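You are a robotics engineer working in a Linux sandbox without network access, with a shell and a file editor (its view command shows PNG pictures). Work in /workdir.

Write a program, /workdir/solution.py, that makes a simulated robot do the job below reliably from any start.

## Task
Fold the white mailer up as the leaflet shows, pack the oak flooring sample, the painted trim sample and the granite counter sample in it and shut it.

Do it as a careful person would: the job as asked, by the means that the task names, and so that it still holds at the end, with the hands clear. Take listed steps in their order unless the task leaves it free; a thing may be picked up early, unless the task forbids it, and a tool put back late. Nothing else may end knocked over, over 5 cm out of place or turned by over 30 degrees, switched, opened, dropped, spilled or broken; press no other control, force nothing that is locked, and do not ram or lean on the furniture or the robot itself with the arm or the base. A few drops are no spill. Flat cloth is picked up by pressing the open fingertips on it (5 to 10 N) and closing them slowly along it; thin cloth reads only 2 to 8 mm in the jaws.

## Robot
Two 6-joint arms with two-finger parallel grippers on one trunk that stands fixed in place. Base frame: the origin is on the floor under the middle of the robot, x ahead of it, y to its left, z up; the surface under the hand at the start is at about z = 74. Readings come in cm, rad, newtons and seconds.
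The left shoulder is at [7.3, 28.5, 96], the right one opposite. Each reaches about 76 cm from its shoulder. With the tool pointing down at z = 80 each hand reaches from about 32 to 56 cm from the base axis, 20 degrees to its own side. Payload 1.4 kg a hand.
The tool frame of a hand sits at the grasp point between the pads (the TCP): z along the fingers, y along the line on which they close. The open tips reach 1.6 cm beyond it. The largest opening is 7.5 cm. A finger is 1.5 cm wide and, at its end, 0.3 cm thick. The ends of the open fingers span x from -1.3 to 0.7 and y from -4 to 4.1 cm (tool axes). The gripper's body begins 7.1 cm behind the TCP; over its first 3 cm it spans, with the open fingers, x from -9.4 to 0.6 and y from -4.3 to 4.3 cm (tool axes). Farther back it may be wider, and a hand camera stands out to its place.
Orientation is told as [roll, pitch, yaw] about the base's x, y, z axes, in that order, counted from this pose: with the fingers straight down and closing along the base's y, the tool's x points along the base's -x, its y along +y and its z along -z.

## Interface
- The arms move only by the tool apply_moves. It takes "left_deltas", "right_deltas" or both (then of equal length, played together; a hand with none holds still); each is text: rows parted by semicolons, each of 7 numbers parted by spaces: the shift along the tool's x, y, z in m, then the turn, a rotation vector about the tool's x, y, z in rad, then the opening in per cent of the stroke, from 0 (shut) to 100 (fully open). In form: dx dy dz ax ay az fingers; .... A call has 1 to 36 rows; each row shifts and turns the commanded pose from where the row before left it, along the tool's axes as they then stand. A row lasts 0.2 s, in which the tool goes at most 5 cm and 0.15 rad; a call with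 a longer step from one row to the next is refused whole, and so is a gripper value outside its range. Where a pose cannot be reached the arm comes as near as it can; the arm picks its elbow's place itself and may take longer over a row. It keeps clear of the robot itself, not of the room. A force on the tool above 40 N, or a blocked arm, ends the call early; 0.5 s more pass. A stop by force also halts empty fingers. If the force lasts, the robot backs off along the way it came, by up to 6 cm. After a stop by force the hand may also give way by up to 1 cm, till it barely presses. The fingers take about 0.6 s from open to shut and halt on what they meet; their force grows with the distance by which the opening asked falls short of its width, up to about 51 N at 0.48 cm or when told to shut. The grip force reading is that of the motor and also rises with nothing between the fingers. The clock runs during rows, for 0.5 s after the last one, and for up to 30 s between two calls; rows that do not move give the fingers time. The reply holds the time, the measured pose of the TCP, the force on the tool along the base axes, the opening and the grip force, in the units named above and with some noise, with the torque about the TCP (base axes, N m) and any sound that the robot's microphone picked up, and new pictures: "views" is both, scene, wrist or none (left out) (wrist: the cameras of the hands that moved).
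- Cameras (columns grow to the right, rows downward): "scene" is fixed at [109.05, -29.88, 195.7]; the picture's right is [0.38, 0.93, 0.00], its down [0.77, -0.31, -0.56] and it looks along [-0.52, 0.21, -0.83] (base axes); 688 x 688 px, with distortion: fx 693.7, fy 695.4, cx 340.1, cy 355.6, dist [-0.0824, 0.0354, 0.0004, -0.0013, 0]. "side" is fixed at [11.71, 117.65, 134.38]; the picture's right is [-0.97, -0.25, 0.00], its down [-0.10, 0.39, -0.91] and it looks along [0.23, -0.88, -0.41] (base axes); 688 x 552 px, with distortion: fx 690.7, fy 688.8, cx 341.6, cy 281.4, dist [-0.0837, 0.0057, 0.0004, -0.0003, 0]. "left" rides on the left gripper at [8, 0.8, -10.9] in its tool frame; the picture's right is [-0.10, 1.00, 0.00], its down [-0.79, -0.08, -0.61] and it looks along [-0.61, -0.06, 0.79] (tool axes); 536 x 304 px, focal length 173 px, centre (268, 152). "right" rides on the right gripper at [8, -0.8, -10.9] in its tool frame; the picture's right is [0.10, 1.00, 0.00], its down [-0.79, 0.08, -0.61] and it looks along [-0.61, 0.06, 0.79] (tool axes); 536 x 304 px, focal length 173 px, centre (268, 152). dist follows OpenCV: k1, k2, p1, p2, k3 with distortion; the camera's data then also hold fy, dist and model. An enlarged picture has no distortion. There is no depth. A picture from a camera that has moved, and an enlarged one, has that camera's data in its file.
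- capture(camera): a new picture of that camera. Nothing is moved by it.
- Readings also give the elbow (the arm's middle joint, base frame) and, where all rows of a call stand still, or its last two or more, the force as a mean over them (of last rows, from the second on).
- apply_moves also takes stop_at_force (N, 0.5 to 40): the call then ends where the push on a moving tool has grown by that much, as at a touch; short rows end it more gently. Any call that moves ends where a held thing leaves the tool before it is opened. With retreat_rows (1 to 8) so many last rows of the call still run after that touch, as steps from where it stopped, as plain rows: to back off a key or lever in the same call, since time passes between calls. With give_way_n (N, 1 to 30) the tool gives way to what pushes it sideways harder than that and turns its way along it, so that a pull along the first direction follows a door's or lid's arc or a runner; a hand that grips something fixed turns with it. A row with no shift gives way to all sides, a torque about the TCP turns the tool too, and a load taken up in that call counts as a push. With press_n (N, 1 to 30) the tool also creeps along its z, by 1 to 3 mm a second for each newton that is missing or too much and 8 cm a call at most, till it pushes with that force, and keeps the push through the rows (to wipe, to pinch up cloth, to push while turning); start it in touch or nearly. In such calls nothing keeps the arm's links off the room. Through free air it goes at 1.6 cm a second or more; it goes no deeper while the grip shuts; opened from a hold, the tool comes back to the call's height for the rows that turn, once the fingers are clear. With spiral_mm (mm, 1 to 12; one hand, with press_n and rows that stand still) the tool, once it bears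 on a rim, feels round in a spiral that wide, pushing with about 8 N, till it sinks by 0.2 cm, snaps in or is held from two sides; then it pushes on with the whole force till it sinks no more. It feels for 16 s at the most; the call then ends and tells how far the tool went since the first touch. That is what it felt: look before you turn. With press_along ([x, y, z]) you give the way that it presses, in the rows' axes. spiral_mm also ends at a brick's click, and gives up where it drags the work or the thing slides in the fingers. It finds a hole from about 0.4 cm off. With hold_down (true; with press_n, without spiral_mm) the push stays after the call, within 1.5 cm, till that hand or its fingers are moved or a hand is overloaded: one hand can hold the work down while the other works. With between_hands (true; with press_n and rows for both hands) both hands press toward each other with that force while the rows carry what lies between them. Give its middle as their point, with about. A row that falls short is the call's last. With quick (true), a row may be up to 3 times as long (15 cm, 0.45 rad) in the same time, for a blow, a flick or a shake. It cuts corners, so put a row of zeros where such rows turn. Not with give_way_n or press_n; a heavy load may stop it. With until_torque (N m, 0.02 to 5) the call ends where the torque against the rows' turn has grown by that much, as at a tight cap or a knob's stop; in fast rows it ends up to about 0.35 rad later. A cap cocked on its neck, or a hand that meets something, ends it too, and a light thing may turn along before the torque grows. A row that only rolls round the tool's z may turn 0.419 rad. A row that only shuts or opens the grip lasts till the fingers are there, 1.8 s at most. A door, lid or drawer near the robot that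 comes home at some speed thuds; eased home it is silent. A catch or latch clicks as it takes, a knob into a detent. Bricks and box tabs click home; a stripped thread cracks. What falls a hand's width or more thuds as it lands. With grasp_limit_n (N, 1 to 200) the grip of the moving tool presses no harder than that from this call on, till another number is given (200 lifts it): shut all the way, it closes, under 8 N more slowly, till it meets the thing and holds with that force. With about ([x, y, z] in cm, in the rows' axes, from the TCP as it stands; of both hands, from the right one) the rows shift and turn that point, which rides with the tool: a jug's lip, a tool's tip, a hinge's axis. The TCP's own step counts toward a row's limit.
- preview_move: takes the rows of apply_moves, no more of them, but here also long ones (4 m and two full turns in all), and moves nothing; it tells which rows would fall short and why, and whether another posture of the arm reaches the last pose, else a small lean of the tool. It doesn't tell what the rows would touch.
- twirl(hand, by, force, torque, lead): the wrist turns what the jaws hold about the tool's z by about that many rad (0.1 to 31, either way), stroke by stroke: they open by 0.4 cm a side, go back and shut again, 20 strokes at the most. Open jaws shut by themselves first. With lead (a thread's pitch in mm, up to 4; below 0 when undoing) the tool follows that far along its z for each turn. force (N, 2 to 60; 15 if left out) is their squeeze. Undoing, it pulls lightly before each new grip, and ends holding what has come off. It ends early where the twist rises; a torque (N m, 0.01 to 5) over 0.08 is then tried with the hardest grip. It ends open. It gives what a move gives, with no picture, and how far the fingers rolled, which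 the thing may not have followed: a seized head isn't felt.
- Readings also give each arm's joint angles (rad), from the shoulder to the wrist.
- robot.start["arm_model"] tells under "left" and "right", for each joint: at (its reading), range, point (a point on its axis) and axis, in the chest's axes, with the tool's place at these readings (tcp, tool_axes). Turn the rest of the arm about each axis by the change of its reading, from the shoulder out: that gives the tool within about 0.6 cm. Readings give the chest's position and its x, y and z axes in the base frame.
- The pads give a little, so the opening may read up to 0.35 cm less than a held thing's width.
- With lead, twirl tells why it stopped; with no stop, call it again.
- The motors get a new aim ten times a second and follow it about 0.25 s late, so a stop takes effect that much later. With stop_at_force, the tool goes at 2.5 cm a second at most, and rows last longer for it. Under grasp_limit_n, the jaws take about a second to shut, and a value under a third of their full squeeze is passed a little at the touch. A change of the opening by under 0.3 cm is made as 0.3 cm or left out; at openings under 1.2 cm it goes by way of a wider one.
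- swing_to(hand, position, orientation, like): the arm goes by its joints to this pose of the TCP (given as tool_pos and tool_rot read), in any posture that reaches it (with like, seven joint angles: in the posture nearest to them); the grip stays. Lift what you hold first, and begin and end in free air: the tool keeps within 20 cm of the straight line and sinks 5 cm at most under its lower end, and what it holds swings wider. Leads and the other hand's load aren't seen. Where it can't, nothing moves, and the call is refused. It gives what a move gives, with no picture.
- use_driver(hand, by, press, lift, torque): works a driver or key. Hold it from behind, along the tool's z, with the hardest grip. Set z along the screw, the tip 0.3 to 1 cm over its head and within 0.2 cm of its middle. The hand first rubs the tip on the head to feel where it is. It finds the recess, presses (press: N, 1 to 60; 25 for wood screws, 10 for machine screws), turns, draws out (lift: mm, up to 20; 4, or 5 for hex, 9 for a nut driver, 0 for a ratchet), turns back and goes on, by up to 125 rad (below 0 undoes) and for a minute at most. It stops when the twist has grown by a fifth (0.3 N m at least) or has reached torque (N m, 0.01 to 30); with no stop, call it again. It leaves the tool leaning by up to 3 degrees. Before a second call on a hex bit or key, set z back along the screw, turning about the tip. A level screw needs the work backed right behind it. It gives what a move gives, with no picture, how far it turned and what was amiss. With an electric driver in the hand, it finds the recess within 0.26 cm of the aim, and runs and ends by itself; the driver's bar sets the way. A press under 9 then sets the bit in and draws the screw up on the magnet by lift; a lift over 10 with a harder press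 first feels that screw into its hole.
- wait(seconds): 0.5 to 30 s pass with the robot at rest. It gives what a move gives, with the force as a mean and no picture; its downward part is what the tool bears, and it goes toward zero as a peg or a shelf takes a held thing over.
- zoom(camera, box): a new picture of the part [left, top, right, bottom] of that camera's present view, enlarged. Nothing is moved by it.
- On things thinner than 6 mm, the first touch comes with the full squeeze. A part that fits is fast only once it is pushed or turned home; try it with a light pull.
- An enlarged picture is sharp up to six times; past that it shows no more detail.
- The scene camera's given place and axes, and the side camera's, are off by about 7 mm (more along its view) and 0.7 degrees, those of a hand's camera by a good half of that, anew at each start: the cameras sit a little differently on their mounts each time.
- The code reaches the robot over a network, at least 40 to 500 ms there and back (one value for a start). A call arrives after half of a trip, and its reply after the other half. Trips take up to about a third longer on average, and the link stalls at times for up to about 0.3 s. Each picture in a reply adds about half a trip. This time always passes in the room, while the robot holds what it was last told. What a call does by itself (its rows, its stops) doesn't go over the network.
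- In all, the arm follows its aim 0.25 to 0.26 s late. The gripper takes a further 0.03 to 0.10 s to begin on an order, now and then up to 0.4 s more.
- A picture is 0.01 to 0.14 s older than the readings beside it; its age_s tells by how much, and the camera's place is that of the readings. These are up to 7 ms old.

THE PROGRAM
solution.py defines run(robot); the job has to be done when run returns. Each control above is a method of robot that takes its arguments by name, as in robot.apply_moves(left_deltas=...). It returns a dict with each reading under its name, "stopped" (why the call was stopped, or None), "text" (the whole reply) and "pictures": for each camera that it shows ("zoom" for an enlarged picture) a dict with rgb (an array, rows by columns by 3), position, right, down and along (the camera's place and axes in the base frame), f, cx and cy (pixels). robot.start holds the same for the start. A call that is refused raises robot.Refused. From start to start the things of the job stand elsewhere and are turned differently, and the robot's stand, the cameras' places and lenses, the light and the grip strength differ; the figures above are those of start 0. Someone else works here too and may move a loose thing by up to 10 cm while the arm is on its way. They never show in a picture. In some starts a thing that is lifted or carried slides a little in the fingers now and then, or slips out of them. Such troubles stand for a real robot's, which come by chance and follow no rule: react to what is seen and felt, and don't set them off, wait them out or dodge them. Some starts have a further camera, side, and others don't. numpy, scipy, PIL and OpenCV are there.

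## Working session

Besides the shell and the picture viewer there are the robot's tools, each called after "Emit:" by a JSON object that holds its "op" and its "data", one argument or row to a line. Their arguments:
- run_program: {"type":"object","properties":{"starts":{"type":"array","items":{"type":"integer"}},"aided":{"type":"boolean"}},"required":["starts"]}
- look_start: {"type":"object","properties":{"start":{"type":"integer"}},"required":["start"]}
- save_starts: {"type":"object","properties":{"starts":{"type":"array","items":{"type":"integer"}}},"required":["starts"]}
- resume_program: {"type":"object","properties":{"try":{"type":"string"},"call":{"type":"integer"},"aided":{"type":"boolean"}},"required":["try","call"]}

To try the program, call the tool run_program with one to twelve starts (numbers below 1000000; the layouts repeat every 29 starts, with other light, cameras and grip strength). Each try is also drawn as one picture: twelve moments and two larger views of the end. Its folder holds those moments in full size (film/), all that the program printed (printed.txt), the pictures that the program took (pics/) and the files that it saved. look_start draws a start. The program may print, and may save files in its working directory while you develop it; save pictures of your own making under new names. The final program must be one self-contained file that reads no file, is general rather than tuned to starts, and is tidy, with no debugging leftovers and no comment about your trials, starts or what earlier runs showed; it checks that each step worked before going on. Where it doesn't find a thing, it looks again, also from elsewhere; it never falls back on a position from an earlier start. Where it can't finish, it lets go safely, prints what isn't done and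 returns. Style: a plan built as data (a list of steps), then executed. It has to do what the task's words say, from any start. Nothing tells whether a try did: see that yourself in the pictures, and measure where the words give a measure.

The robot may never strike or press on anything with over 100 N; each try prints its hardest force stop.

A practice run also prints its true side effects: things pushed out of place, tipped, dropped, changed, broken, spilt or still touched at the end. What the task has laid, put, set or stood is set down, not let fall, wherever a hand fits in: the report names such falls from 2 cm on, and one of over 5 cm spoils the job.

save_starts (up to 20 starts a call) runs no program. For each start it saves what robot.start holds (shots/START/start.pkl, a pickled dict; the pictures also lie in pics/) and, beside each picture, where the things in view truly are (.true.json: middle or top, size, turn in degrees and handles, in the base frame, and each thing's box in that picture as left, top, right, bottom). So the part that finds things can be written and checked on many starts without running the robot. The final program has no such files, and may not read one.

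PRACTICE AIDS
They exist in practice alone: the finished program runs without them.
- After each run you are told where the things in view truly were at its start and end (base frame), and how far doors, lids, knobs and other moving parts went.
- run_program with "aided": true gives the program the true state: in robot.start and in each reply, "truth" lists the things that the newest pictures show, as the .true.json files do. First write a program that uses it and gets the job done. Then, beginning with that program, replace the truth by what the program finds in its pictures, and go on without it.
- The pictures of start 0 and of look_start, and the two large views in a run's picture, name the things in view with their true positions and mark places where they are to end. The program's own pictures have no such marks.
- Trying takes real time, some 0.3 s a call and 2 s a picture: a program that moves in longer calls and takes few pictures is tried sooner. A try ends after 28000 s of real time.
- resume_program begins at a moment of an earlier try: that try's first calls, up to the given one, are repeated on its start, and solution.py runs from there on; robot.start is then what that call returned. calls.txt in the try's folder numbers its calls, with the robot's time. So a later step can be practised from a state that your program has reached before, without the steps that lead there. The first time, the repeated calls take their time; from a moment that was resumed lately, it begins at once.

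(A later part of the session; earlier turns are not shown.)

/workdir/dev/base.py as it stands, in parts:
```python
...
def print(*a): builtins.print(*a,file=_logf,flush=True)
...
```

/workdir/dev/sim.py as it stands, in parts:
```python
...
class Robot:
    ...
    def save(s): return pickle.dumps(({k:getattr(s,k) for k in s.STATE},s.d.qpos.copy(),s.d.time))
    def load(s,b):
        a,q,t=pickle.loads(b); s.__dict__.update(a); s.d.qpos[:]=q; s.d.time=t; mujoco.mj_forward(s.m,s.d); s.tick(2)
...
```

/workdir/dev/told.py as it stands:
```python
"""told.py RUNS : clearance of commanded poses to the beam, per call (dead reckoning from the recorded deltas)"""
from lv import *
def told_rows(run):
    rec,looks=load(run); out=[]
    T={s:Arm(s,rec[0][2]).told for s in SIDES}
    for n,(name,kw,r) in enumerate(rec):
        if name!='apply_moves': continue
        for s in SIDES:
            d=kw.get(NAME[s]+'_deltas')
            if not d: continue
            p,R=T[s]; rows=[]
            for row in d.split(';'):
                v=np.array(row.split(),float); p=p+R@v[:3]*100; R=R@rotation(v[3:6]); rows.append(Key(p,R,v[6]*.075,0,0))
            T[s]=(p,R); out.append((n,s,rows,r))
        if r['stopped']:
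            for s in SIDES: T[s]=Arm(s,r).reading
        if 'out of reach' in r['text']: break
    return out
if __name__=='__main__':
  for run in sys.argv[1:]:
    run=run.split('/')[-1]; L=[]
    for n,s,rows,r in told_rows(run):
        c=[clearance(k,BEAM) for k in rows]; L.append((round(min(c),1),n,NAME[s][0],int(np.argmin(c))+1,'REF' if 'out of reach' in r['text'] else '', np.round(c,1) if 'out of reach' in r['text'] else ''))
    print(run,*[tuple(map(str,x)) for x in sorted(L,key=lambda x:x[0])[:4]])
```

```bash
cd /workdir; grep -hE " work " runs/04[03]_start*/log.txt | sort | uniq -c; cat dev/src/30_eyes.py
```

```text
      1      work [ 35. -14.   0.] bench [38. -7.  0.]
      1      work [34.5  0.   0. ] bench [38.  0.  0.]
      1      work [34.5 -9.   0. ] bench [38.  -4.5  0. ]
      3      work [35.5  0.   0. ] bench [38.  0.  0.]
     11      work [36.5  0.   0. ] bench [38.  0.  0.]
      1      work [36.5 -8.   0. ] bench [38. -4.  0.]
      2      work [37.  0.  0.] bench [38.  0.  0.]
      2      work [37.5  0.   0. ] bench [38.5  0.   0. ]
      2      work [38.  0.  0.] bench [39.  0.  0.]
# ---------------------------------------------------------------- finding things on the table

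Sample = namedtuple("Sample", "length width colour")
THICKNESS = 1.6
SAMPLES = {"oak flooring sample": Sample(10, 5.4, "oak"), "painted trim sample": Sample(9, 5.4, "sage"),
           "granite counter sample": Sample(7.6, 5, "grey")}
COLOURS = {"wood": ((0, 0, 0), (0.11, 0.03, 0.5)), "grey": ((0.42, 0, 0), (0.14, 0.045, 0.6)),
           "oak": ((-0.08, -0.075, -0.5), (0.25, 0.03, 0.4)), "sage": ((0.47, 0.12, 0), (0.14, 0.05, 0.5))}


def likeness(colours, kind):
    mean, spread = COLOURS[kind]
    return np.exp(-np.sum(((colours - mean) / spread) ** 2, 2) / 2)


def placed(points, place):
    return np.asarray(points)[..., :2] @ about(Z, place[2])[:2, :2].T + place[:2]


def sample_outline(name):
    return vec((1, 1), (-1, 1), (-1, -1), (1, -1)) * SAMPLES[name][:2] / 2


def footprint(outlines, margin=0.0, origin=GRID[0, 0, :2], shape=GRID.shape[:2]):
    """The table's cells that the outlines, grown by the margin, cover."""
    cells = np.zeros(shape, np.uint8)
    for outline in outlines:
        cv2.fillPoly(cells, [np.int32(np.round((outline[:, 1::-1] - origin[::-1]) / CELL * 16))], 1, shift=4)
    return cv2.distanceTransform(1 - cells, cv2.DIST_L2, 5) * CELL <= margin


def matches(evidence, outlines):
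    """For each cell: how well a patch of these outlines round it, with a clear rim, agrees with the evidence (-1 to 1)."""
    half = int(min(45, np.abs(np.vstack(outlines)).max()) / CELL) + 6
    body, grown = (footprint(outlines, margin, vec(-half, -half) * CELL, (2 * half + 1,) * 2) for margin in (0, 2))
    rim = grown & ~body
    return cv2.filter2D(np.float32(evidence), -1, np.float32(body / body.sum() - rim / rim.sum()) / 2, borderType=cv2.BORDER_CONSTANT)


def best_place(scores, turns, near, radius):
    """The place and score of the peak in the maps, one for each turn, within a radius of a point."""
    scores = np.array(scores) * (np.linalg.norm(GRID[..., :2] - near[:2], axis=2) < radius)
    top = np.unravel_index(scores.argmax(), scores.shape)
    close = np.argwhere(scores >= scores[top] - 0.025)
    close = close[np.abs(close[:, 1:] - top[1:]).max(1) < 4]
    turn = turns[top[0]] + wrapped(turns[close[:, 0]] - turns[top[0]], 180).mean()
    return vec(*GRID[close[:, 1], close[:, 2], :2].mean(0), turn), scores[top]


def shadow(state, camera):
    """The panels' outlines as a camera sees them against the table, from the mailer's place."""
    outlines = [panel.outline @ turn.T + shift for panel, turn, shift in zip(PANELS.values(), *panel_frames(state[PLACE], state[ANGLES]))]
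    return [(camera + (points - camera) * (camera[2] - TABLE) / np.maximum(2, camera[2] - points[:, 2:]))[:, :2] - state[:2]
            for points in outlines]


def camera_axes(picture):
    return Rotation.from_matrix(np.column_stack([picture[axis] for axis in ("right", "down", "along")])).as_matrix()


def mount_error(picture, position, axes, gap):
    """How far a hand's camera sits off its given place in the tool's axes, by the open fingertips; None if they don't show."""
    centre, equations = vec(picture["cx"], picture["cy"]), []
    for finger in SIDES:
        tip = (vec(0.55, finger * (gap / 2 + 0.17), 1.6) - position) @ axes
        left, top = np.round(tip[:2] / tip[2] * picture["f"] + centre).astype(int) - 14
        patch = cv2.resize(np.float32(picture["rgb"][top:top + 29, left:left + 29, 0]), None, fx=4, fy=4, interpolation=cv2.INTER_CUBIC)
        dark, light = np.percentile(patch, (4, 70))
        blobs = cv2.connectedComponents(np.uint8(patch < (dark + light) / 2))[1]
        rows, columns = np.nonzero(blobs == np.bincount(blobs[-1], blobs[-1] > 0).argmax())
        if light < 2 * dark or rows.min() == 0:
            return None
        u, v = (vec(columns[rows < rows.min() + 6].mean(), rows.min() + 4) / 4 - 0.375 + (left, top) - centre) / picture["f"]
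        equations += [(1, 0, -u, tip[0] - u * tip[2]), (0, 1, -v, tip[1] - v * tip[2])]
    error, misfit = np.linalg.lstsq(np.array(equations)[:, :3], np.array(equations)[:, 3], rcond=None)[:2]
    return axes @ error if misfit[0] < 0.02 else None


Fit = namedtuple("Fit", "merit share state covariance doubts")
Fit.__doc__ = "A fit's merit, the share of the cut edges that it meets, its result and the creases whose panels it misses."


class Eyes:
    """Keeps track of the mailer, the samples, the free table and the errors of the arms' readings."""

    JOINT_ERROR = vec(0.5, 0.5, 0.6, 1.2, 1.1, 1.6)
    DRIFT = np.r_[1.2, 1.2, 4, np.full(len(CREASES), 2), np.tile(0.4 * JOINT_ERROR, 2), np.full(6, 0.02)]

    def __init__(self, rig):
        self.rig, self.views, self.tables, self.samples = rig, [], [], {}
        self.state = np.r_[38, np.zeros(STATE_SIZE - 1)]
        self.covariance = np.diag(np.r_[self.DRIFT[PLACE], np.ones(len(CREASES)), np.tile(self.JOINT_ERROR, 2), [0.7] * 5, 1.5] ** 2)
        self.scene = rig.robot.start["pictures"]["scene"]
        self.mounts, self.mount_errors = {}, {side: [] for side in SIDES}
        for side, arm in rig.arms.items():
            picture, (position, turn) = rig.robot.start["pictures"][arm.name], arm.reading
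            self.mounts[side] = (picture["position"] - position) @ turn, turn.T @ camera_axes(picture)
            self.hand_view(side, picture)

    @property
    def place(self):
        return self.state[PLACE].copy()

    def angle(self, crease, side=None):
        return self.state[ENTRY[sided(side, crease)]]

    def rolled(self, side):
        return sum(self.angle(crease, side) for crease in ("outer wall", "wall top", "inner wall")) > 200

    def inner_rise(self, side):
        """How steeply an inner wall's edge stands off the flat side's last crease."""
        turn, shift = (frames[PARTS.index(sided(side, "inner wall"))] for frames in panel_frames(np.zeros(3), self.state[ANGLES]))
        _, y, z = turn @ vec(0, side * 23.8, 0) + shift
        return np.degrees(np.arctan2(z - TABLE, side * y - 16.9))

    def rims(self):
        """Points along all the mailer's edges."""
        turns, shifts = panel_frames(self.place, self.state[ANGLES])
        return apply(turns[MARK_PANEL], MARK_POINT) + shifts[MARK_PANEL]

    def hand_view(self, side, picture):
        arm, (position, axes), errors = self.rig.arms[side], self.mounts[side], self.mount_errors[side]
        error = mount_error(picture, position, axes, arm.gap) if arm.gap > 7 else None
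        errors += [] if error is None else [error]
        shift = camera_axes(picture) @ axes.T @ np.median(errors or [np.zeros(3)], 0)
        return View(picture, picture["position"] + shift, camera_axes(picture), ERRORS[side], screws(*arm.chain(arm.joints)[2:]))

    def scene_view(self, middle, radius):
        """The fixed camera's view of a ball."""
        scene, axes = self.scene, camera_axes(self.scene)
        local = (middle - scene["position"]) @ axes
        box = np.r_[local[:2] - radius, local[:2] + radius] / local[2] * scene["f"] + (scene["cx"], scene["cy"]) * 2
        box = np.clip(box, (0, 0, 60, 60), np.tile(scene["rgb"].shape[1::-1], 2) - (60, 60, 0, 0))
        picture = self.rig.robot.zoom(camera="scene", box=[int(edge) for edge in box])["pictures"]["zoom"]
        errors = np.vstack([screws(np.tile(scene["position"], (3, 1)), axes.T), np.hstack([np.zeros((3, 3)), axes.T])])
        return View(picture, scene["position"], axes, ERRORS["scene"], errors)

    def shoot(self, middle, radius):
        self.views = [self.hand_view(side, self.rig.robot.capture(camera=NAME[side])["pictures"][NAME[side]]) for side in SIDES]
        self.views.append(self.scene_view(middle, radius))
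        self.hide_arms()

    def hide_arms(self):
        for side, arm in self.rig.arms.items():
            hand, rest = arm_solids(arm, arm.joints + np.radians(self.state[ERRORS[side]]))
            for view in self.views:
                if view.part == ERRORS[side]:
                    view.hide(hand, self.state, 0.3)
                else:
                    view.hide(hand + rest, self.state, 0.8)

    def outside(self):
        """The marks that no rolled side has swallowed."""
        return ~np.isin(MARK_PANEL, [PARTS.index(sided(side, name)) for side in SIDES if self.rolled(side)
                                     for name in ("floor", "front ear", "back ear", "inner wall")])

    def fit(self, mean, covariance, singly=False):
        """Fits the steady panels to the views, all at once or singly, then tries the loose creases' angles, then fits all."""
        def steady(creases):
            return self.outside() & ~MOVED_BY[:, [ENTRY[crease] for crease in creases]].any(1)[MARK_PANEL]

        spreads = np.sqrt(np.diag(covariance))
        loose = [crease for crease in CREASES if spreads[ENTRY[crease]] > 12 and "top" not in crease]
        state, narrowed = mean, covariance
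        for views in [[view] for view in self.views[::-1]] if singly else [self.views]:
            state, narrowed = refine(views, state, state, narrowed, steady(loose), len(DICE))
        state = refine(self.views, state, mean, covariance, steady(loose))[0]
        for number, crease in enumerate(loose):
            chosen = steady(loose[number + 1:]) & MOVED_BY[MARK_PANEL, ENTRY[crease]]
            state = scan(self.views, state, crease, spreads[ENTRY[crease]], chosen)
        for _ in range(3):
            state, narrowed = refine(self.views, state, mean, covariance, self.outside())
        marks, met = support(self.views, state, self.outside())
        cut = ~MARK_CREASE[marks]
        seen, missed = (np.bincount(MARK_PANEL[marks], weights, len(PARTS)) for weights in (cut, cut & (met < 0.2)))
        return Fit(merit(met), 1 - (missed.sum() + 10) / (seen.sum() + 10), state, narrowed, (missed > 0.5 * seen + 4)[1:])

    def search(self, radius, turns):
        """The mailer's place by its white patch on the table, in the views from well above it."""
        turns, scores = np.arange(-turns, turns + 1, 5), 0
        height = self.rims()[:, 2].max() - TABLE
        for view in self.views:
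            if view.position[2] - TABLE > min(45, 15 + 2 * height):
                colours, weights = view.table(self.state, CARD)
                evidence = (likeness(colours, "grey") - likeness(colours, "wood")) * (weights > 0.5)
                scores += np.array([matches(evidence, shadow(self.state + turn * np.eye(STATE_SIZE)[2], view.position)) for turn in turns])
        return best_place(scores, self.place[2] + turns, self.place, radius)[0]

    def expect(self, crease, angle, spread):
        """Notes that a crease has been worked: about where it should stand, give or take the spread."""
        entry = ENTRY[crease]
        self.covariance[entry] = self.covariance[:, entry] = 0
        self.state[entry], self.covariance[entry, entry] = angle, spread ** 2

    def expect_at(self, place):
        """Notes where the mailer should have got to; the further it has gone, the less sure that is."""
        self.covariance[PLACE, PLACE] += np.diag(((place - self.place) / 4) ** 2)
        self.state[PLACE] = place

    def update(self, radius, turns):
        """Fits the mailer to the views, near its last place or else anywhere within the radius; tells whether it shows."""
        def best(*fits):
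            return max(fits, key=lambda fit: fit.merit)

        def at(place):
            return np.r_[place, self.state[PLACE.stop:]]

        covariance = self.covariance + np.diag(self.DRIFT ** 2)
        fit = best(self.fit(self.state, covariance), self.fit(self.state, covariance, True))
        if fit.share < 0.75:
            places = [self.search(radius, turns), fit.state[PLACE], *(self.place + vec((3, 0, 0), (-3, 0, 0), (0, 3, 0), (0, -3, 0)))]
            fit = best(fit, *(self.fit(at(place), covariance, True) for place in places))
        if fit.doubts.any():
            covariance[ANGLES, ANGLES] += np.diag(fit.doubts * 22 ** 2)
            again = self.fit(at(fit.state[PLACE]), covariance)
            fit = best(fit, again._replace(merit=again.merit - 3))
        return self.accept(fit)

    def accept(self, fit):
        if fit.share > 0.55:
            self.state, self.covariance = fit.state, fit.covariance
            for side, arm in self.rig.arms.items():
                arm.offset = np.radians(self.state[ERRORS[side]])
        return fit.share > 0.55

    def look(self, sample=None, around=13):
        """Looks at the mailer, and at the table round a sample as well."""
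        middle, radius = vec(*placed((5, 0), self.place), TABLE + 5), 30
        if sample:
            beyond = vec(*self.samples[sample][:2], TABLE) - middle
            more = max(0, np.linalg.norm(beyond) + around + 1 - radius) / 2
            middle, radius = middle + more * unit(beyond), radius + more
        self.shoot(middle, radius)
        return self.update(15, 30)

    def survey(self):
        """Looks over the whole table, and keeps the views for finding things on it."""
        self.shoot(vec(45, 0, TABLE), 65)
        seen = self.update(100, 180)
        self.tables += [(view, self.state.copy()) for view in self.views]
        return seen

    def outline(self, name):
        return placed(sample_outline(name), self.samples[name])

    def find(self, name, tables, near, radius):
        """Notes a sample's place on the table beside the mailer, if the views show it within the radius."""
        total = weight = 0
        for view, state in tables:
            colours, weights = view.table(state, 0.65 * THICKNESS)
            own, wood = likeness(colours, SAMPLES[name].colour), likeness(colours, "wood")
            taken = footprint([outline + state[:2] for outline in shadow(state, view.position)]) & (likeness(colours, "grey") > own / 2)
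            for other in self.samples.keys() - {name}:
                taken |= footprint([self.outline(other)], 1) & (likeness(colours, SAMPLES[other].colour) > own / 2)
            total, weight = total + weights ** 2 * np.where(taken, -1, (own - wood) / (own + wood + 0.1)), weight + weights ** 2
        turns = np.arange(0, 180, 5)
        scores = [matches(total / (weight + 0.2), [placed(sample_outline(name), (0, 0, turn))]) for turn in turns]
        place, score = best_place(scores, turns, near, radius)
        if score > 0.4:
            last = self.samples.get(name, place)[2]
            self.samples[name] = vec(*place[:2], last + wrapped(place[2] - last, 180))
        return score > 0.4

    def find_again(self, name, radius):
        return self.find(name, [(view, self.state) for view in self.views], self.samples[name], radius)

    def free_table(self):
        """The cells where some view shows bare wood, the mailer or a sample."""
        free = footprint([placed(panel.outline, self.place) for panel in PANELS.values()] + list(map(self.outline, self.samples)), 2)
        for view, state in self.tables:
            colours, weights = view.table(state, 0)
            free |= (likeness(colours, "wood") > 0.4) & (weights > 0.7)
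        return cv2.medianBlur(np.uint8(free), 7) > 0
```

```bash
cd /workdir/dev; cat > rf2.py <<'EOF'
from told import *
np.set_printoptions(suppress=True,precision=2,linewidth=200)
run=sys.argv[1]; a,b=int(sys.argv[2]),int(sys.argv[3])
rec,looks=load(run)
for n in range(a,b):
    name,kw,r=rec[n]
    print(n,name,{k:v for k,v in kw.items() if 'deltas' not in k},'t',r.get('t'),r.get('right_tool_pos'),r.get('right_tool_rot'),r.get('right_force'),r.get('right_gripper_width'))
    if kw.get('right_deltas'):
        for row in kw['right_deltas'].split(';')[:9]: print('      ',np.array(row.split(),float)*(100,100,100,1,1,1,1))
    print('   ',[l for l in r['text'].split('\n') if 'reach' in l or 'stop' in l])
EOF
python3 rf2.py 043_start29 217 222
```

```text
217 apply_moves {'grasp_limit_n': 60} t 367.9 [37.01, -14.3, 77.09] [-0.049, -0.719, 0.082] [-0.1, -0.2, 3.8] 0.82
       [-0.  0.  0.  0. -0.  0.  0.]
       [-0.  0.  0.  0. -0.  0.  0.]
       [-0.  0.  0.  0. -0.  0.  0.]
       [-0.  0.  0.  0. -0.  0.  0.]
       [-0.  0.  0.  0. -0.  0.  0.]
       [-0.  0.  0.  0. -0.  0.  0.]
       [-0.  0.  0.  0. -0.  0.  0.]
    []
218 apply_moves {'grasp_limit_n': 5} t 370.0 [36.68, -14.56, 76.72] [-0.056, -0.721, 0.084] [-1.0, 0.5, 24.1] 0.92
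       [-0.  0.  0.  0. -0.  0.  0.]
       [-0.  0.  0.  0. -0.  0.  0.]
       [ 2.24 -0.81  0.05  0.02  0.06 -0.03  0.  ]
       [ 2.22 -0.8   0.06  0.02  0.06 -0.03  0.  ]
       [ 2.21 -0.79  0.07  0.02  0.06 -0.02  0.  ]
       [ 2.19 -0.78  0.08  0.02  0.06 -0.02  0.  ]
       [-0.  0. -0. -0. -0.  0.  0.]
       [-0.  0. -0. -0. -0.  0.  0.]
       [-0.  0. -0. -0. -0.  0.  0.]
    ["right hand out of reach, approached as far as the arm can: row 6 (row 6: the arm would meet the robot's body; short by 2.4 cm and 0.07 rad)"]
219 apply_moves {} t 371.1 [36.74, -14.53, 76.75] [-0.056, -0.723, 0.082] [-0.8, -0.3, 22.3] 0.92
       [ 3.   -0.64 -0.08 -0.02  0.03 -0.01  0.  ]
       [-2.53  0.71 -0.22 -0.02 -0.08  0.03  0.  ]
       [-2.65  0.78 -0.2  -0.02 -0.09  0.03  0.  ]
       [-2.74  0.83 -0.17 -0.02 -0.09  0.04  0.  ]
       [-2.76  0.85 -0.14 -0.02 -0.09  0.04  0.  ]
       [-0.   0.   0.   0.  -0.   0.  22.8]
       [-0.   0.   0.   0.  -0.   0.  45.6]
       [-0.   0.   0.   0.  -0.   0.  45.6]
       [-1.06 -0.05 -2.92 -0.   -0.   -0.   45.6 ]
    ["right hand out of reach, approached as far as the arm can: row 1 (row 1: the arm would meet the robot's body; short by 3.0 cm and 0.035 rad)"]
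220 apply_moves {} t 372.2 [36.66, -14.51, 76.71] [-0.052, -0.724, 0.078] [-0.1, -0.3, 20.1] 0.94
       [-0.15  0.43 -0.49 -0.02 -0.1   0.04  0.  ]
       [-2.69  0.79 -0.17 -0.02 -0.09  0.03  0.  ]
       [-2.59  0.75 -0.16 -0.02 -0.08  0.03  0.  ]
       [-2.64  0.78 -0.13 -0.02 -0.08  0.04  0.  ]
       [ 0.  -0.   0.   0.  -0.   0.  22.8]
       [ 0.  -0.   0.   0.  -0.   0.  45.6]
       [ 0.  -0.   0.   0.  -0.   0.  45.6]
       [-0.78 -0.25 -2.73  0.    0.01 -0.   45.6 ]
       [-0.89 -0.16 -2.63  0.   -0.   -0.   45.6 ]
    ["right hand out of reach, approached as far as the arm can: row 1 (row 1: the arm would meet the robot's body; short by 0.6 cm and 0.087 rad)"]
221 apply_moves {} t 375.1 [33.38, -14.34, 84.91] [-0.061, -0.758, 0.073] [0.1, 2.8, -3.5] 3.43
       [-2.84  1.2  -0.61 -0.02 -0.09  0.03  0.  ]
       [-2.59  0.78 -0.16 -0.02 -0.09  0.04  0.  ]
       [-2.6   0.8  -0.13 -0.02 -0.08  0.04  0.  ]
       [ 0.   0.   0.  -0.  -0.  -0.  22.9]
       [ 0.   0.   0.  -0.  -0.  -0.  45.9]
       [ 0.   0.   0.  -0.  -0.  -0.  45.9]
       [-0.75 -0.25 -2.72  0.    0.01 -0.   45.9 ]
       [-0.88 -0.15 -2.63  0.   -0.   -0.   45.9 ]
       [-1.38  0.09 -2.65 -0.   -0.01  0.   45.9 ]
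    []
```

```bash
cd /workdir; grep -l "preview" runs/*/calls.txt | head; grep -rn "preview" dev/exp/*.py dev/sim.py | head; grep -h -i "preview" runs/00*/printed.txt runs/00*/log.txt 2>/dev/null | head -10; sed -n 1,30p runs/043_start19/log.txt | cut -c1-200
```

```text
runs/009_start3/calls.txt
runs/015_start4/calls.txt
runs/016_start17/calls.txt
dev/exp/e15.py:9:        try: t = J.rig.robot.r.preview_move(**{NAME[side] + '_deltas': ';'.join(rows)})['text']
dev/exp/e15.py:23:    if s == 4 and hasattr(robot, 'preview_move'):
dev/exp/e16.py:11:        try: t = R.preview_move(**text)['text']
== find the mailer and the samples call 0 t0
  L0 c4 t4 survey<locate q0.87 [ 36.4 -24.1 -46.5] d [0.2 0.4 0.5]
  L1 c8 t10 survey<locate q0.86 [ 35.9 -24.2 -45.9] d [-0.3  0.3  1.1]
     find oak f [ 70.5 -19.6  33.8] d [-0.3  0.9  1.8]
     find paint [ 39. -55. 155.] d [0.5 0.9 1. ]
     find grani NONE d [-8.7 46.8 77. ]
  L2 c12 t15 survey<locate q0.89 [ 35.9 -24.  -46.1] d [-0.3  0.5  0.9]
     find oak f [ 70.3 -19.5  34. ] d [-0.5  1.   2. ]
     find paint [ 38.8 -55.  155. ] d [0.2 0.9 1. ]
     find grani [ 44.6 -71.6  48.8] d [ 35.9 -24.8 -54.2]
     work [36.5  0.   0. ] bench [38.  0.  0.]
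== make room for the folding call 12 t15
  L3 c16 t22 find_sample<approach q0.92 [ 35.9 -23.9 -46.1] d [-0.3  0.6  0.9]
     find grani NONE d [ 35.9 -24.8 -54.2]
  L4 c20 t28 survey<locate q0.87 [ 35.9 -24.  -45.8] d [-0.3  0.5  1.2]
  L5 c24 t33 survey<locate q0.86 [ 35.9 -23.9 -45.6] d [-0.3  0.6  1.4]
     find grani [ 95.4  -9.6 122.1] d [86.7 37.2 19.1]
  L6 c29 t45 find_sample<approach q0.85 [ 35.9 -23.8 -45.6] d [-0.3  0.7  1.4]
     find oak f [ 70.2 -19.   36. ] d [-0.6  1.5  4. ]
  L7 c33 t53 find_sample<nudge q0.85 [ 36.  -23.8 -45.6] d [-0.2  0.7  1.4]
     find oak f [ 62.9 -15.8  34.4] d [-0.7  1.4  0.4]
  L8 c37 t58 find_sample<approach q0.86 [ 36.  -23.8 -45.6] d [-0.2  0.7  1.4]
     find oak f [ 63.  -15.7  33.3] d [-0.6  1.5 -0.7]
  L9 c46 t75 find_sample<shift q0.89 [ 36.3 -23.5 -45.5] d [0.1 1.  1.5]
     find oak f [ 29.2 -49.2  32.5] d [1.1 1.2 3.5]
  TROUBLE the granite counter sample is out of reach @ make_room>shift>nudge>best_stroke call 46 | l tip [-31.2  22.6  24.1] gap 7.50 F [0.2 0.3 0.1] | r tip [13.7 23.8  7.3] gap 7.50 F [-0.6  1.  -1.
  L10 c50 t79 back_off q0.87 [ 36.3 -23.5 -45.5] d [0.1 1.  1.5]
== make room for the folding attempt 1 call 50 t79
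  TROUBLE the granite counter sample is out of reach @ make_room>shift>nudge>best_stroke call 50 | l tip [-31.2  22.7  24.1] gap 7.50 F [ 0.   0.9 -0.2] | r tip [13.2 26.7 16. ] gap 7.50 F [ 1.3 -2.7 
  L11 c54 t83 back_off q0.87 [ 36.3 -23.5 -45.5] d [0.1 1.  1.5]
```

View /workdir/runs/043_start19/film.png

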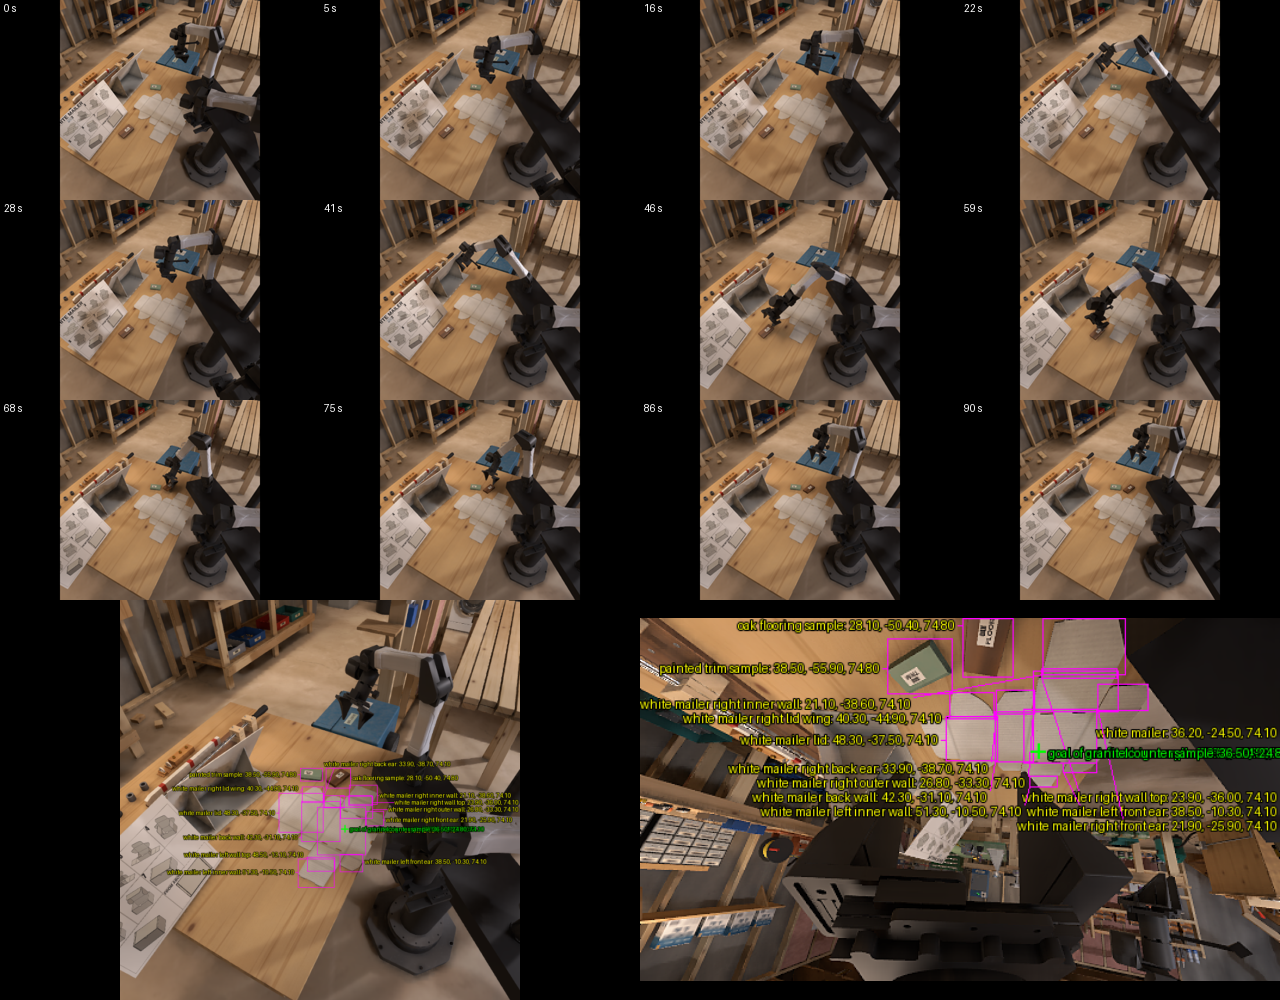

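```bash
cd /workdir; sed -n 1,30p dev/exp/e16.py | cut -c1-200; grep -ihE "reach|short" runs/016_start17/log.txt runs/015_start4/log.txt runs/009_start3/printed.txt 2>/dev/null | head -8 | cut -c1-330; grep -n "def preview\|def apply_moves\|out of reach" dev/sim.py
```

```text
import time
def probe(J):
    rng = np.random.default_rng(1); A = J.rig.arms; R = J.rig.robot.r; data = []; t0 = time.time()
    def ask(pairs):
        text = {}
        for s in SIDES:
            told, rows = A[s].told, []
            for pair in pairs:
                p, T, g = pair[s]; rows.append(' '.join('%.5f' % v for v in (*told[1].T @ (p - told[0]) / 100, *rotvec(told[1].T @ T), g / .075))); told = (p, T)
            text[NAME[s] + '_deltas'] = ';'.join(rows)
        try: t = R.preview_move(**text)['text']
        except Exception as e: t = repr(e)
        data.append((pairs, t)); pickle.dump(data, open('prev.pkl', 'wb'))
    def told(s, k):
        q = A[s].solve(k.position, k.turn)[0]; return (*A[s].chain(q + A[s].torques(q, k.push) / A[s].STIFFNESS)[:2], k.gap)
    place = (39.3, 1.9, -4); right = told(RIGHT, J.key(RIGHT, (4.4, -6, .3), tool(-35, 12, 37), push=-20 * Z, place=place))
    for y in (6.5, 9.5):
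        for z in (9.6, 5):
            left = lambda x, y: told(LEFT, J.key(LEFT, (x, y, z), tool(-90, 0, -12), 4.8, -1, place=place))
            ask([{LEFT: left(-5, 25), RIGHT: (right[0] + vec(0, -12, 5), *right[1:])}, {LEFT: left(-5, 20), RIGHT: right}] + [{LEFT: left(x, y), RIGHT: right} for x in np.arange(-5, -16, -.5)])
    while len(data) < 150 and time.time() - t0 < 2400:
        pairs = []
        while len(pairs) < 36:
            at = vec(rng.uniform(-10, 8), rng.uniform(-6, 6), 0); pose = {}
            for s in SIDES:
                turn = tool(rng.choice([rng.uniform(-100, -70), rng.uniform(-50, 10)]), rng.uniform(0, 50), rng.uniform(-15, 35))
                pose[s] = told(s, J.key(s, (at[0] + rng.uniform(-6, 6), s * at[1] + 1, rng.uniform(-3, 9)), turn, rng.choice([0, 4, 7.5]), place=(38, 0, 0)))
            new = [{LEFT: (pose[LEFT][0] + d * Y, *pose[LEFT][1:]), RIGHT: pose[RIGHT]} for d in (26, *np.arange(19, 2, -1.6))]
            if all(A[s].solve(*p[s][:2])[1] > .06 and A[s].chain(A[s].solve(*p[s][:2])[0])[2][3:, 0].min() > 22 for p in new for s in SIDES): pairs += new
        ask(pairs)
probe fear 0 every row is in reach
   call 11 left hand out of reach, approached as far as the arm can: row 10 (row 10: the arm would meet the other arm; short by 0.5 cm and 0.0 rad)
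TROUBLE the left hand fell short
202:    def apply_moves(s,left_deltas=None,right_deltas=None,views=None,stop_at_force=None,grasp_limit_n=None,quick=False):
214:                    if mg<0: ex[h+' hand out of reach, approached as far as the arm can']='row %d q %s margin %.2f'%(i+1,np.round(q,2),mg); q=np.clip(q,s.K[h].lo,s.K[h].hi)
```

Emit:
{"op": "save_starts", "data": {
  "starts": [48,77,106,135,164]
}}

```text
shots/48: start.pkl, pics/000_scene.true.json, pics/000_right.true.json, pics/000_left.true.json, pics/000_side.true.json
shots/77: start.pkl, pics/000_scene.true.json, pics/000_right.true.json, pics/000_left.true.json, pics/000_side.true.json
shots/106: start.pkl, pics/000_scene.true.json, pics/000_right.true.json, pics/000_left.true.json, pics/000_side.true.json
shots/135: start.pkl, pics/000_scene.true.json, pics/000_right.true.json, pics/000_left.true.json, pics/000_side.true.json
shots/164: start.pkl, pics/000_scene.true.json, pics/000_right.true.json, pics/000_left.true.json, pics/000_side.true.json
```

```bash
cd /workdir; for s in 19 48 77 106 135 164; do python3 - <<EOF
import json,glob,pickle
T={}
for f in glob.glob('shots/$s/pics/*.true.json'):
    d=json.load(open(f)); d=d if isinstance(d,list) else d.get('things',d)
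    for t in d: T.setdefault(t['name'],(t,[]))[1].append(f.split('_')[-1][:-10])
print($s,[(n[:8],t.get('centre') or t.get('middle'),t.get('yaw'),c) for n,(t,c) in T.items() if 'sample' in n and 'goal' not in n or n=='white mailer'])
EOF
done; python3 - <<'EOF'
import pickle
d=pickle.load(open('/workdir/runs/016_start17/prev.pkl','rb')); print(len(d)); print(d[0][1][:600]); print(d[5][1][:400])
EOF
```

```text
19 [('white ma', [36.2, -24.5, 74.1], -137.0, ['side', 'scene', 'right', 'left']), ('oak floo', [70.8, -20.5, 74.8], -148.0, ['side', 'scene', 'right', 'left']), ('painted ', [38.5, -55.9, 74.8], -26.0, ['side', 'scene', 'right', 'left']), ('granite ', [8.7, -46.8, 74.8], -77.0, ['side', 'scene', 'right', 'left'])]
48 [('white ma', [36.2, -24.5, 74.1], -137.0, ['side', 'scene', 'right', 'left']), ('oak floo', [70.7, -20.5, 74.8], -148.0, ['side', 'scene', 'right', 'left']), ('painted ', [38.5, -55.9, 74.8], -26.0, ['side', 'scene', 'right', 'left']), ('granite ', [8.7, -46.8, 74.8], -77.0, ['side', 'scene', 'right', 'left'])]
77 [('white ma', [36.2, -24.5, 74.1], -137.0, ['side', 'scene', 'right', 'left']), ('oak floo', [70.8, -20.5, 74.8], -148.0, ['side', 'scene', 'right', 'left']), ('painted ', [38.5, -55.9, 74.8], -26.0, ['side', 'scene', 'right', 'left']), ('granite ', [8.7, -46.8, 74.8], -77.0, ['side', 'scene', 'right', 'left'])]
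106 [('white ma', [36.2, -24.5, 74.1], -137.0, ['side', 'scene', 'right', 'left']), ('oak floo', [70.8, -20.5, 74.8], -148.0, ['side', 'scene', 'right', 'left']), ('painted ', [38.5, -55.9, 74.8], -26.0, ['side', 'scene', 'right', 'left']), ('granite ', [8.7, -46.8, 74.8], -77.0, ['side', 'scene', 'right', 'left'])]
135 [('white ma', [36.2, -24.5, 74.1], -137.0, ['side', 'scene', 'right', 'left']), ('oak floo', [70.8, -20.5, 74.8], -148.0, ['side', 'scene', 'right', 'left']), ('painted ', [38.5, -55.9, 74.8], -26.0, ['side', 'scene', 'right', 'left'])]
164 [('white ma', [36.2, -24.5, 74.1], -137.0, ['side', 'scene', 'right', 'left']), ('oak floo', [70.7, -20.5, 74.8], -148.0, ['side', 'scene', 'right', 'left']), ('painted ', [38.5, -55.9, 74.8], -26.0, ['side', 'scene', 'right', 'left']), ('granite ', [8.7, -46.8, 74.8], -77.0, ['side', 'scene', 'right', 'left'])]
150
every row is in reach
left hand would fall short: row 21, 22, 23, 24, 25, 32, 33, 34, 35, 36 (row 21: the arm would meet the other arm; short by 0.8 cm and 0.0 rad; another posture of the arm reaches the last pose)
right hand would fall short: row 25, 26, 27, 28, 29, 30, 31, 32, 33, 34, 35, 36 (row 25: the arm would meet the robot's body; short by 3.5 cm and 0.105 rad; no clear posture reaches the last pose from here; 
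```

```bash
cd /workdir; python3 - <<'EOF'
from PIL import Image, ImageDraw
import json
ims=[]
for s in (19,48,77,106,135,164):
    im=Image.open(f'shots/{s}/pics/000_scene.png').convert('RGB'); d=json.load(open(f'shots/{s}/pics/000_scene.true.json')); d=d if isinstance(d,list) else d.get('things',d)
    dr=ImageDraw.Draw(im)
    for t in d:
        if t['name'].startswith('granite') and t.get('box'): dr.rectangle(t['box'],outline='red'); print(s,t)
    dr.text((5,5),str(s),fill='yellow'); c=json.load(open(f'shots/{s}/pics/000_scene.json')); print(s,c.get('position'))
    ims.append(im.resize((480,int(480*im.height/im.width))))
H=max(i.height for i in ims); M=Image.new('RGB',(1440,2*H))
for k,i in enumerate(ims): M.paste(i,(480*(k%3),H*(k//3)))
M.save('pics/m.png')
EOF
```

```text
19 [67.2, 36.41, 166.57]
48 [83.34, 55.08, 192.06]
77 [73.26, 32.93, 166.73]
106 {'name': 'granite counter sample', 'centre': [8.7, -46.8, 74.8], 'size': [7.6, 5.0, 1.6], 'yaw': -77.0, 'tilt': 0, 'foot_top_z': [74.0, 75.6], 'box': [536, 554, 577, 601]}
106 [-46.83, -19.47, 138.86]
135 [92.97, 68.84, 174.42]
164 [49.96, 58.05, 148.88]
```

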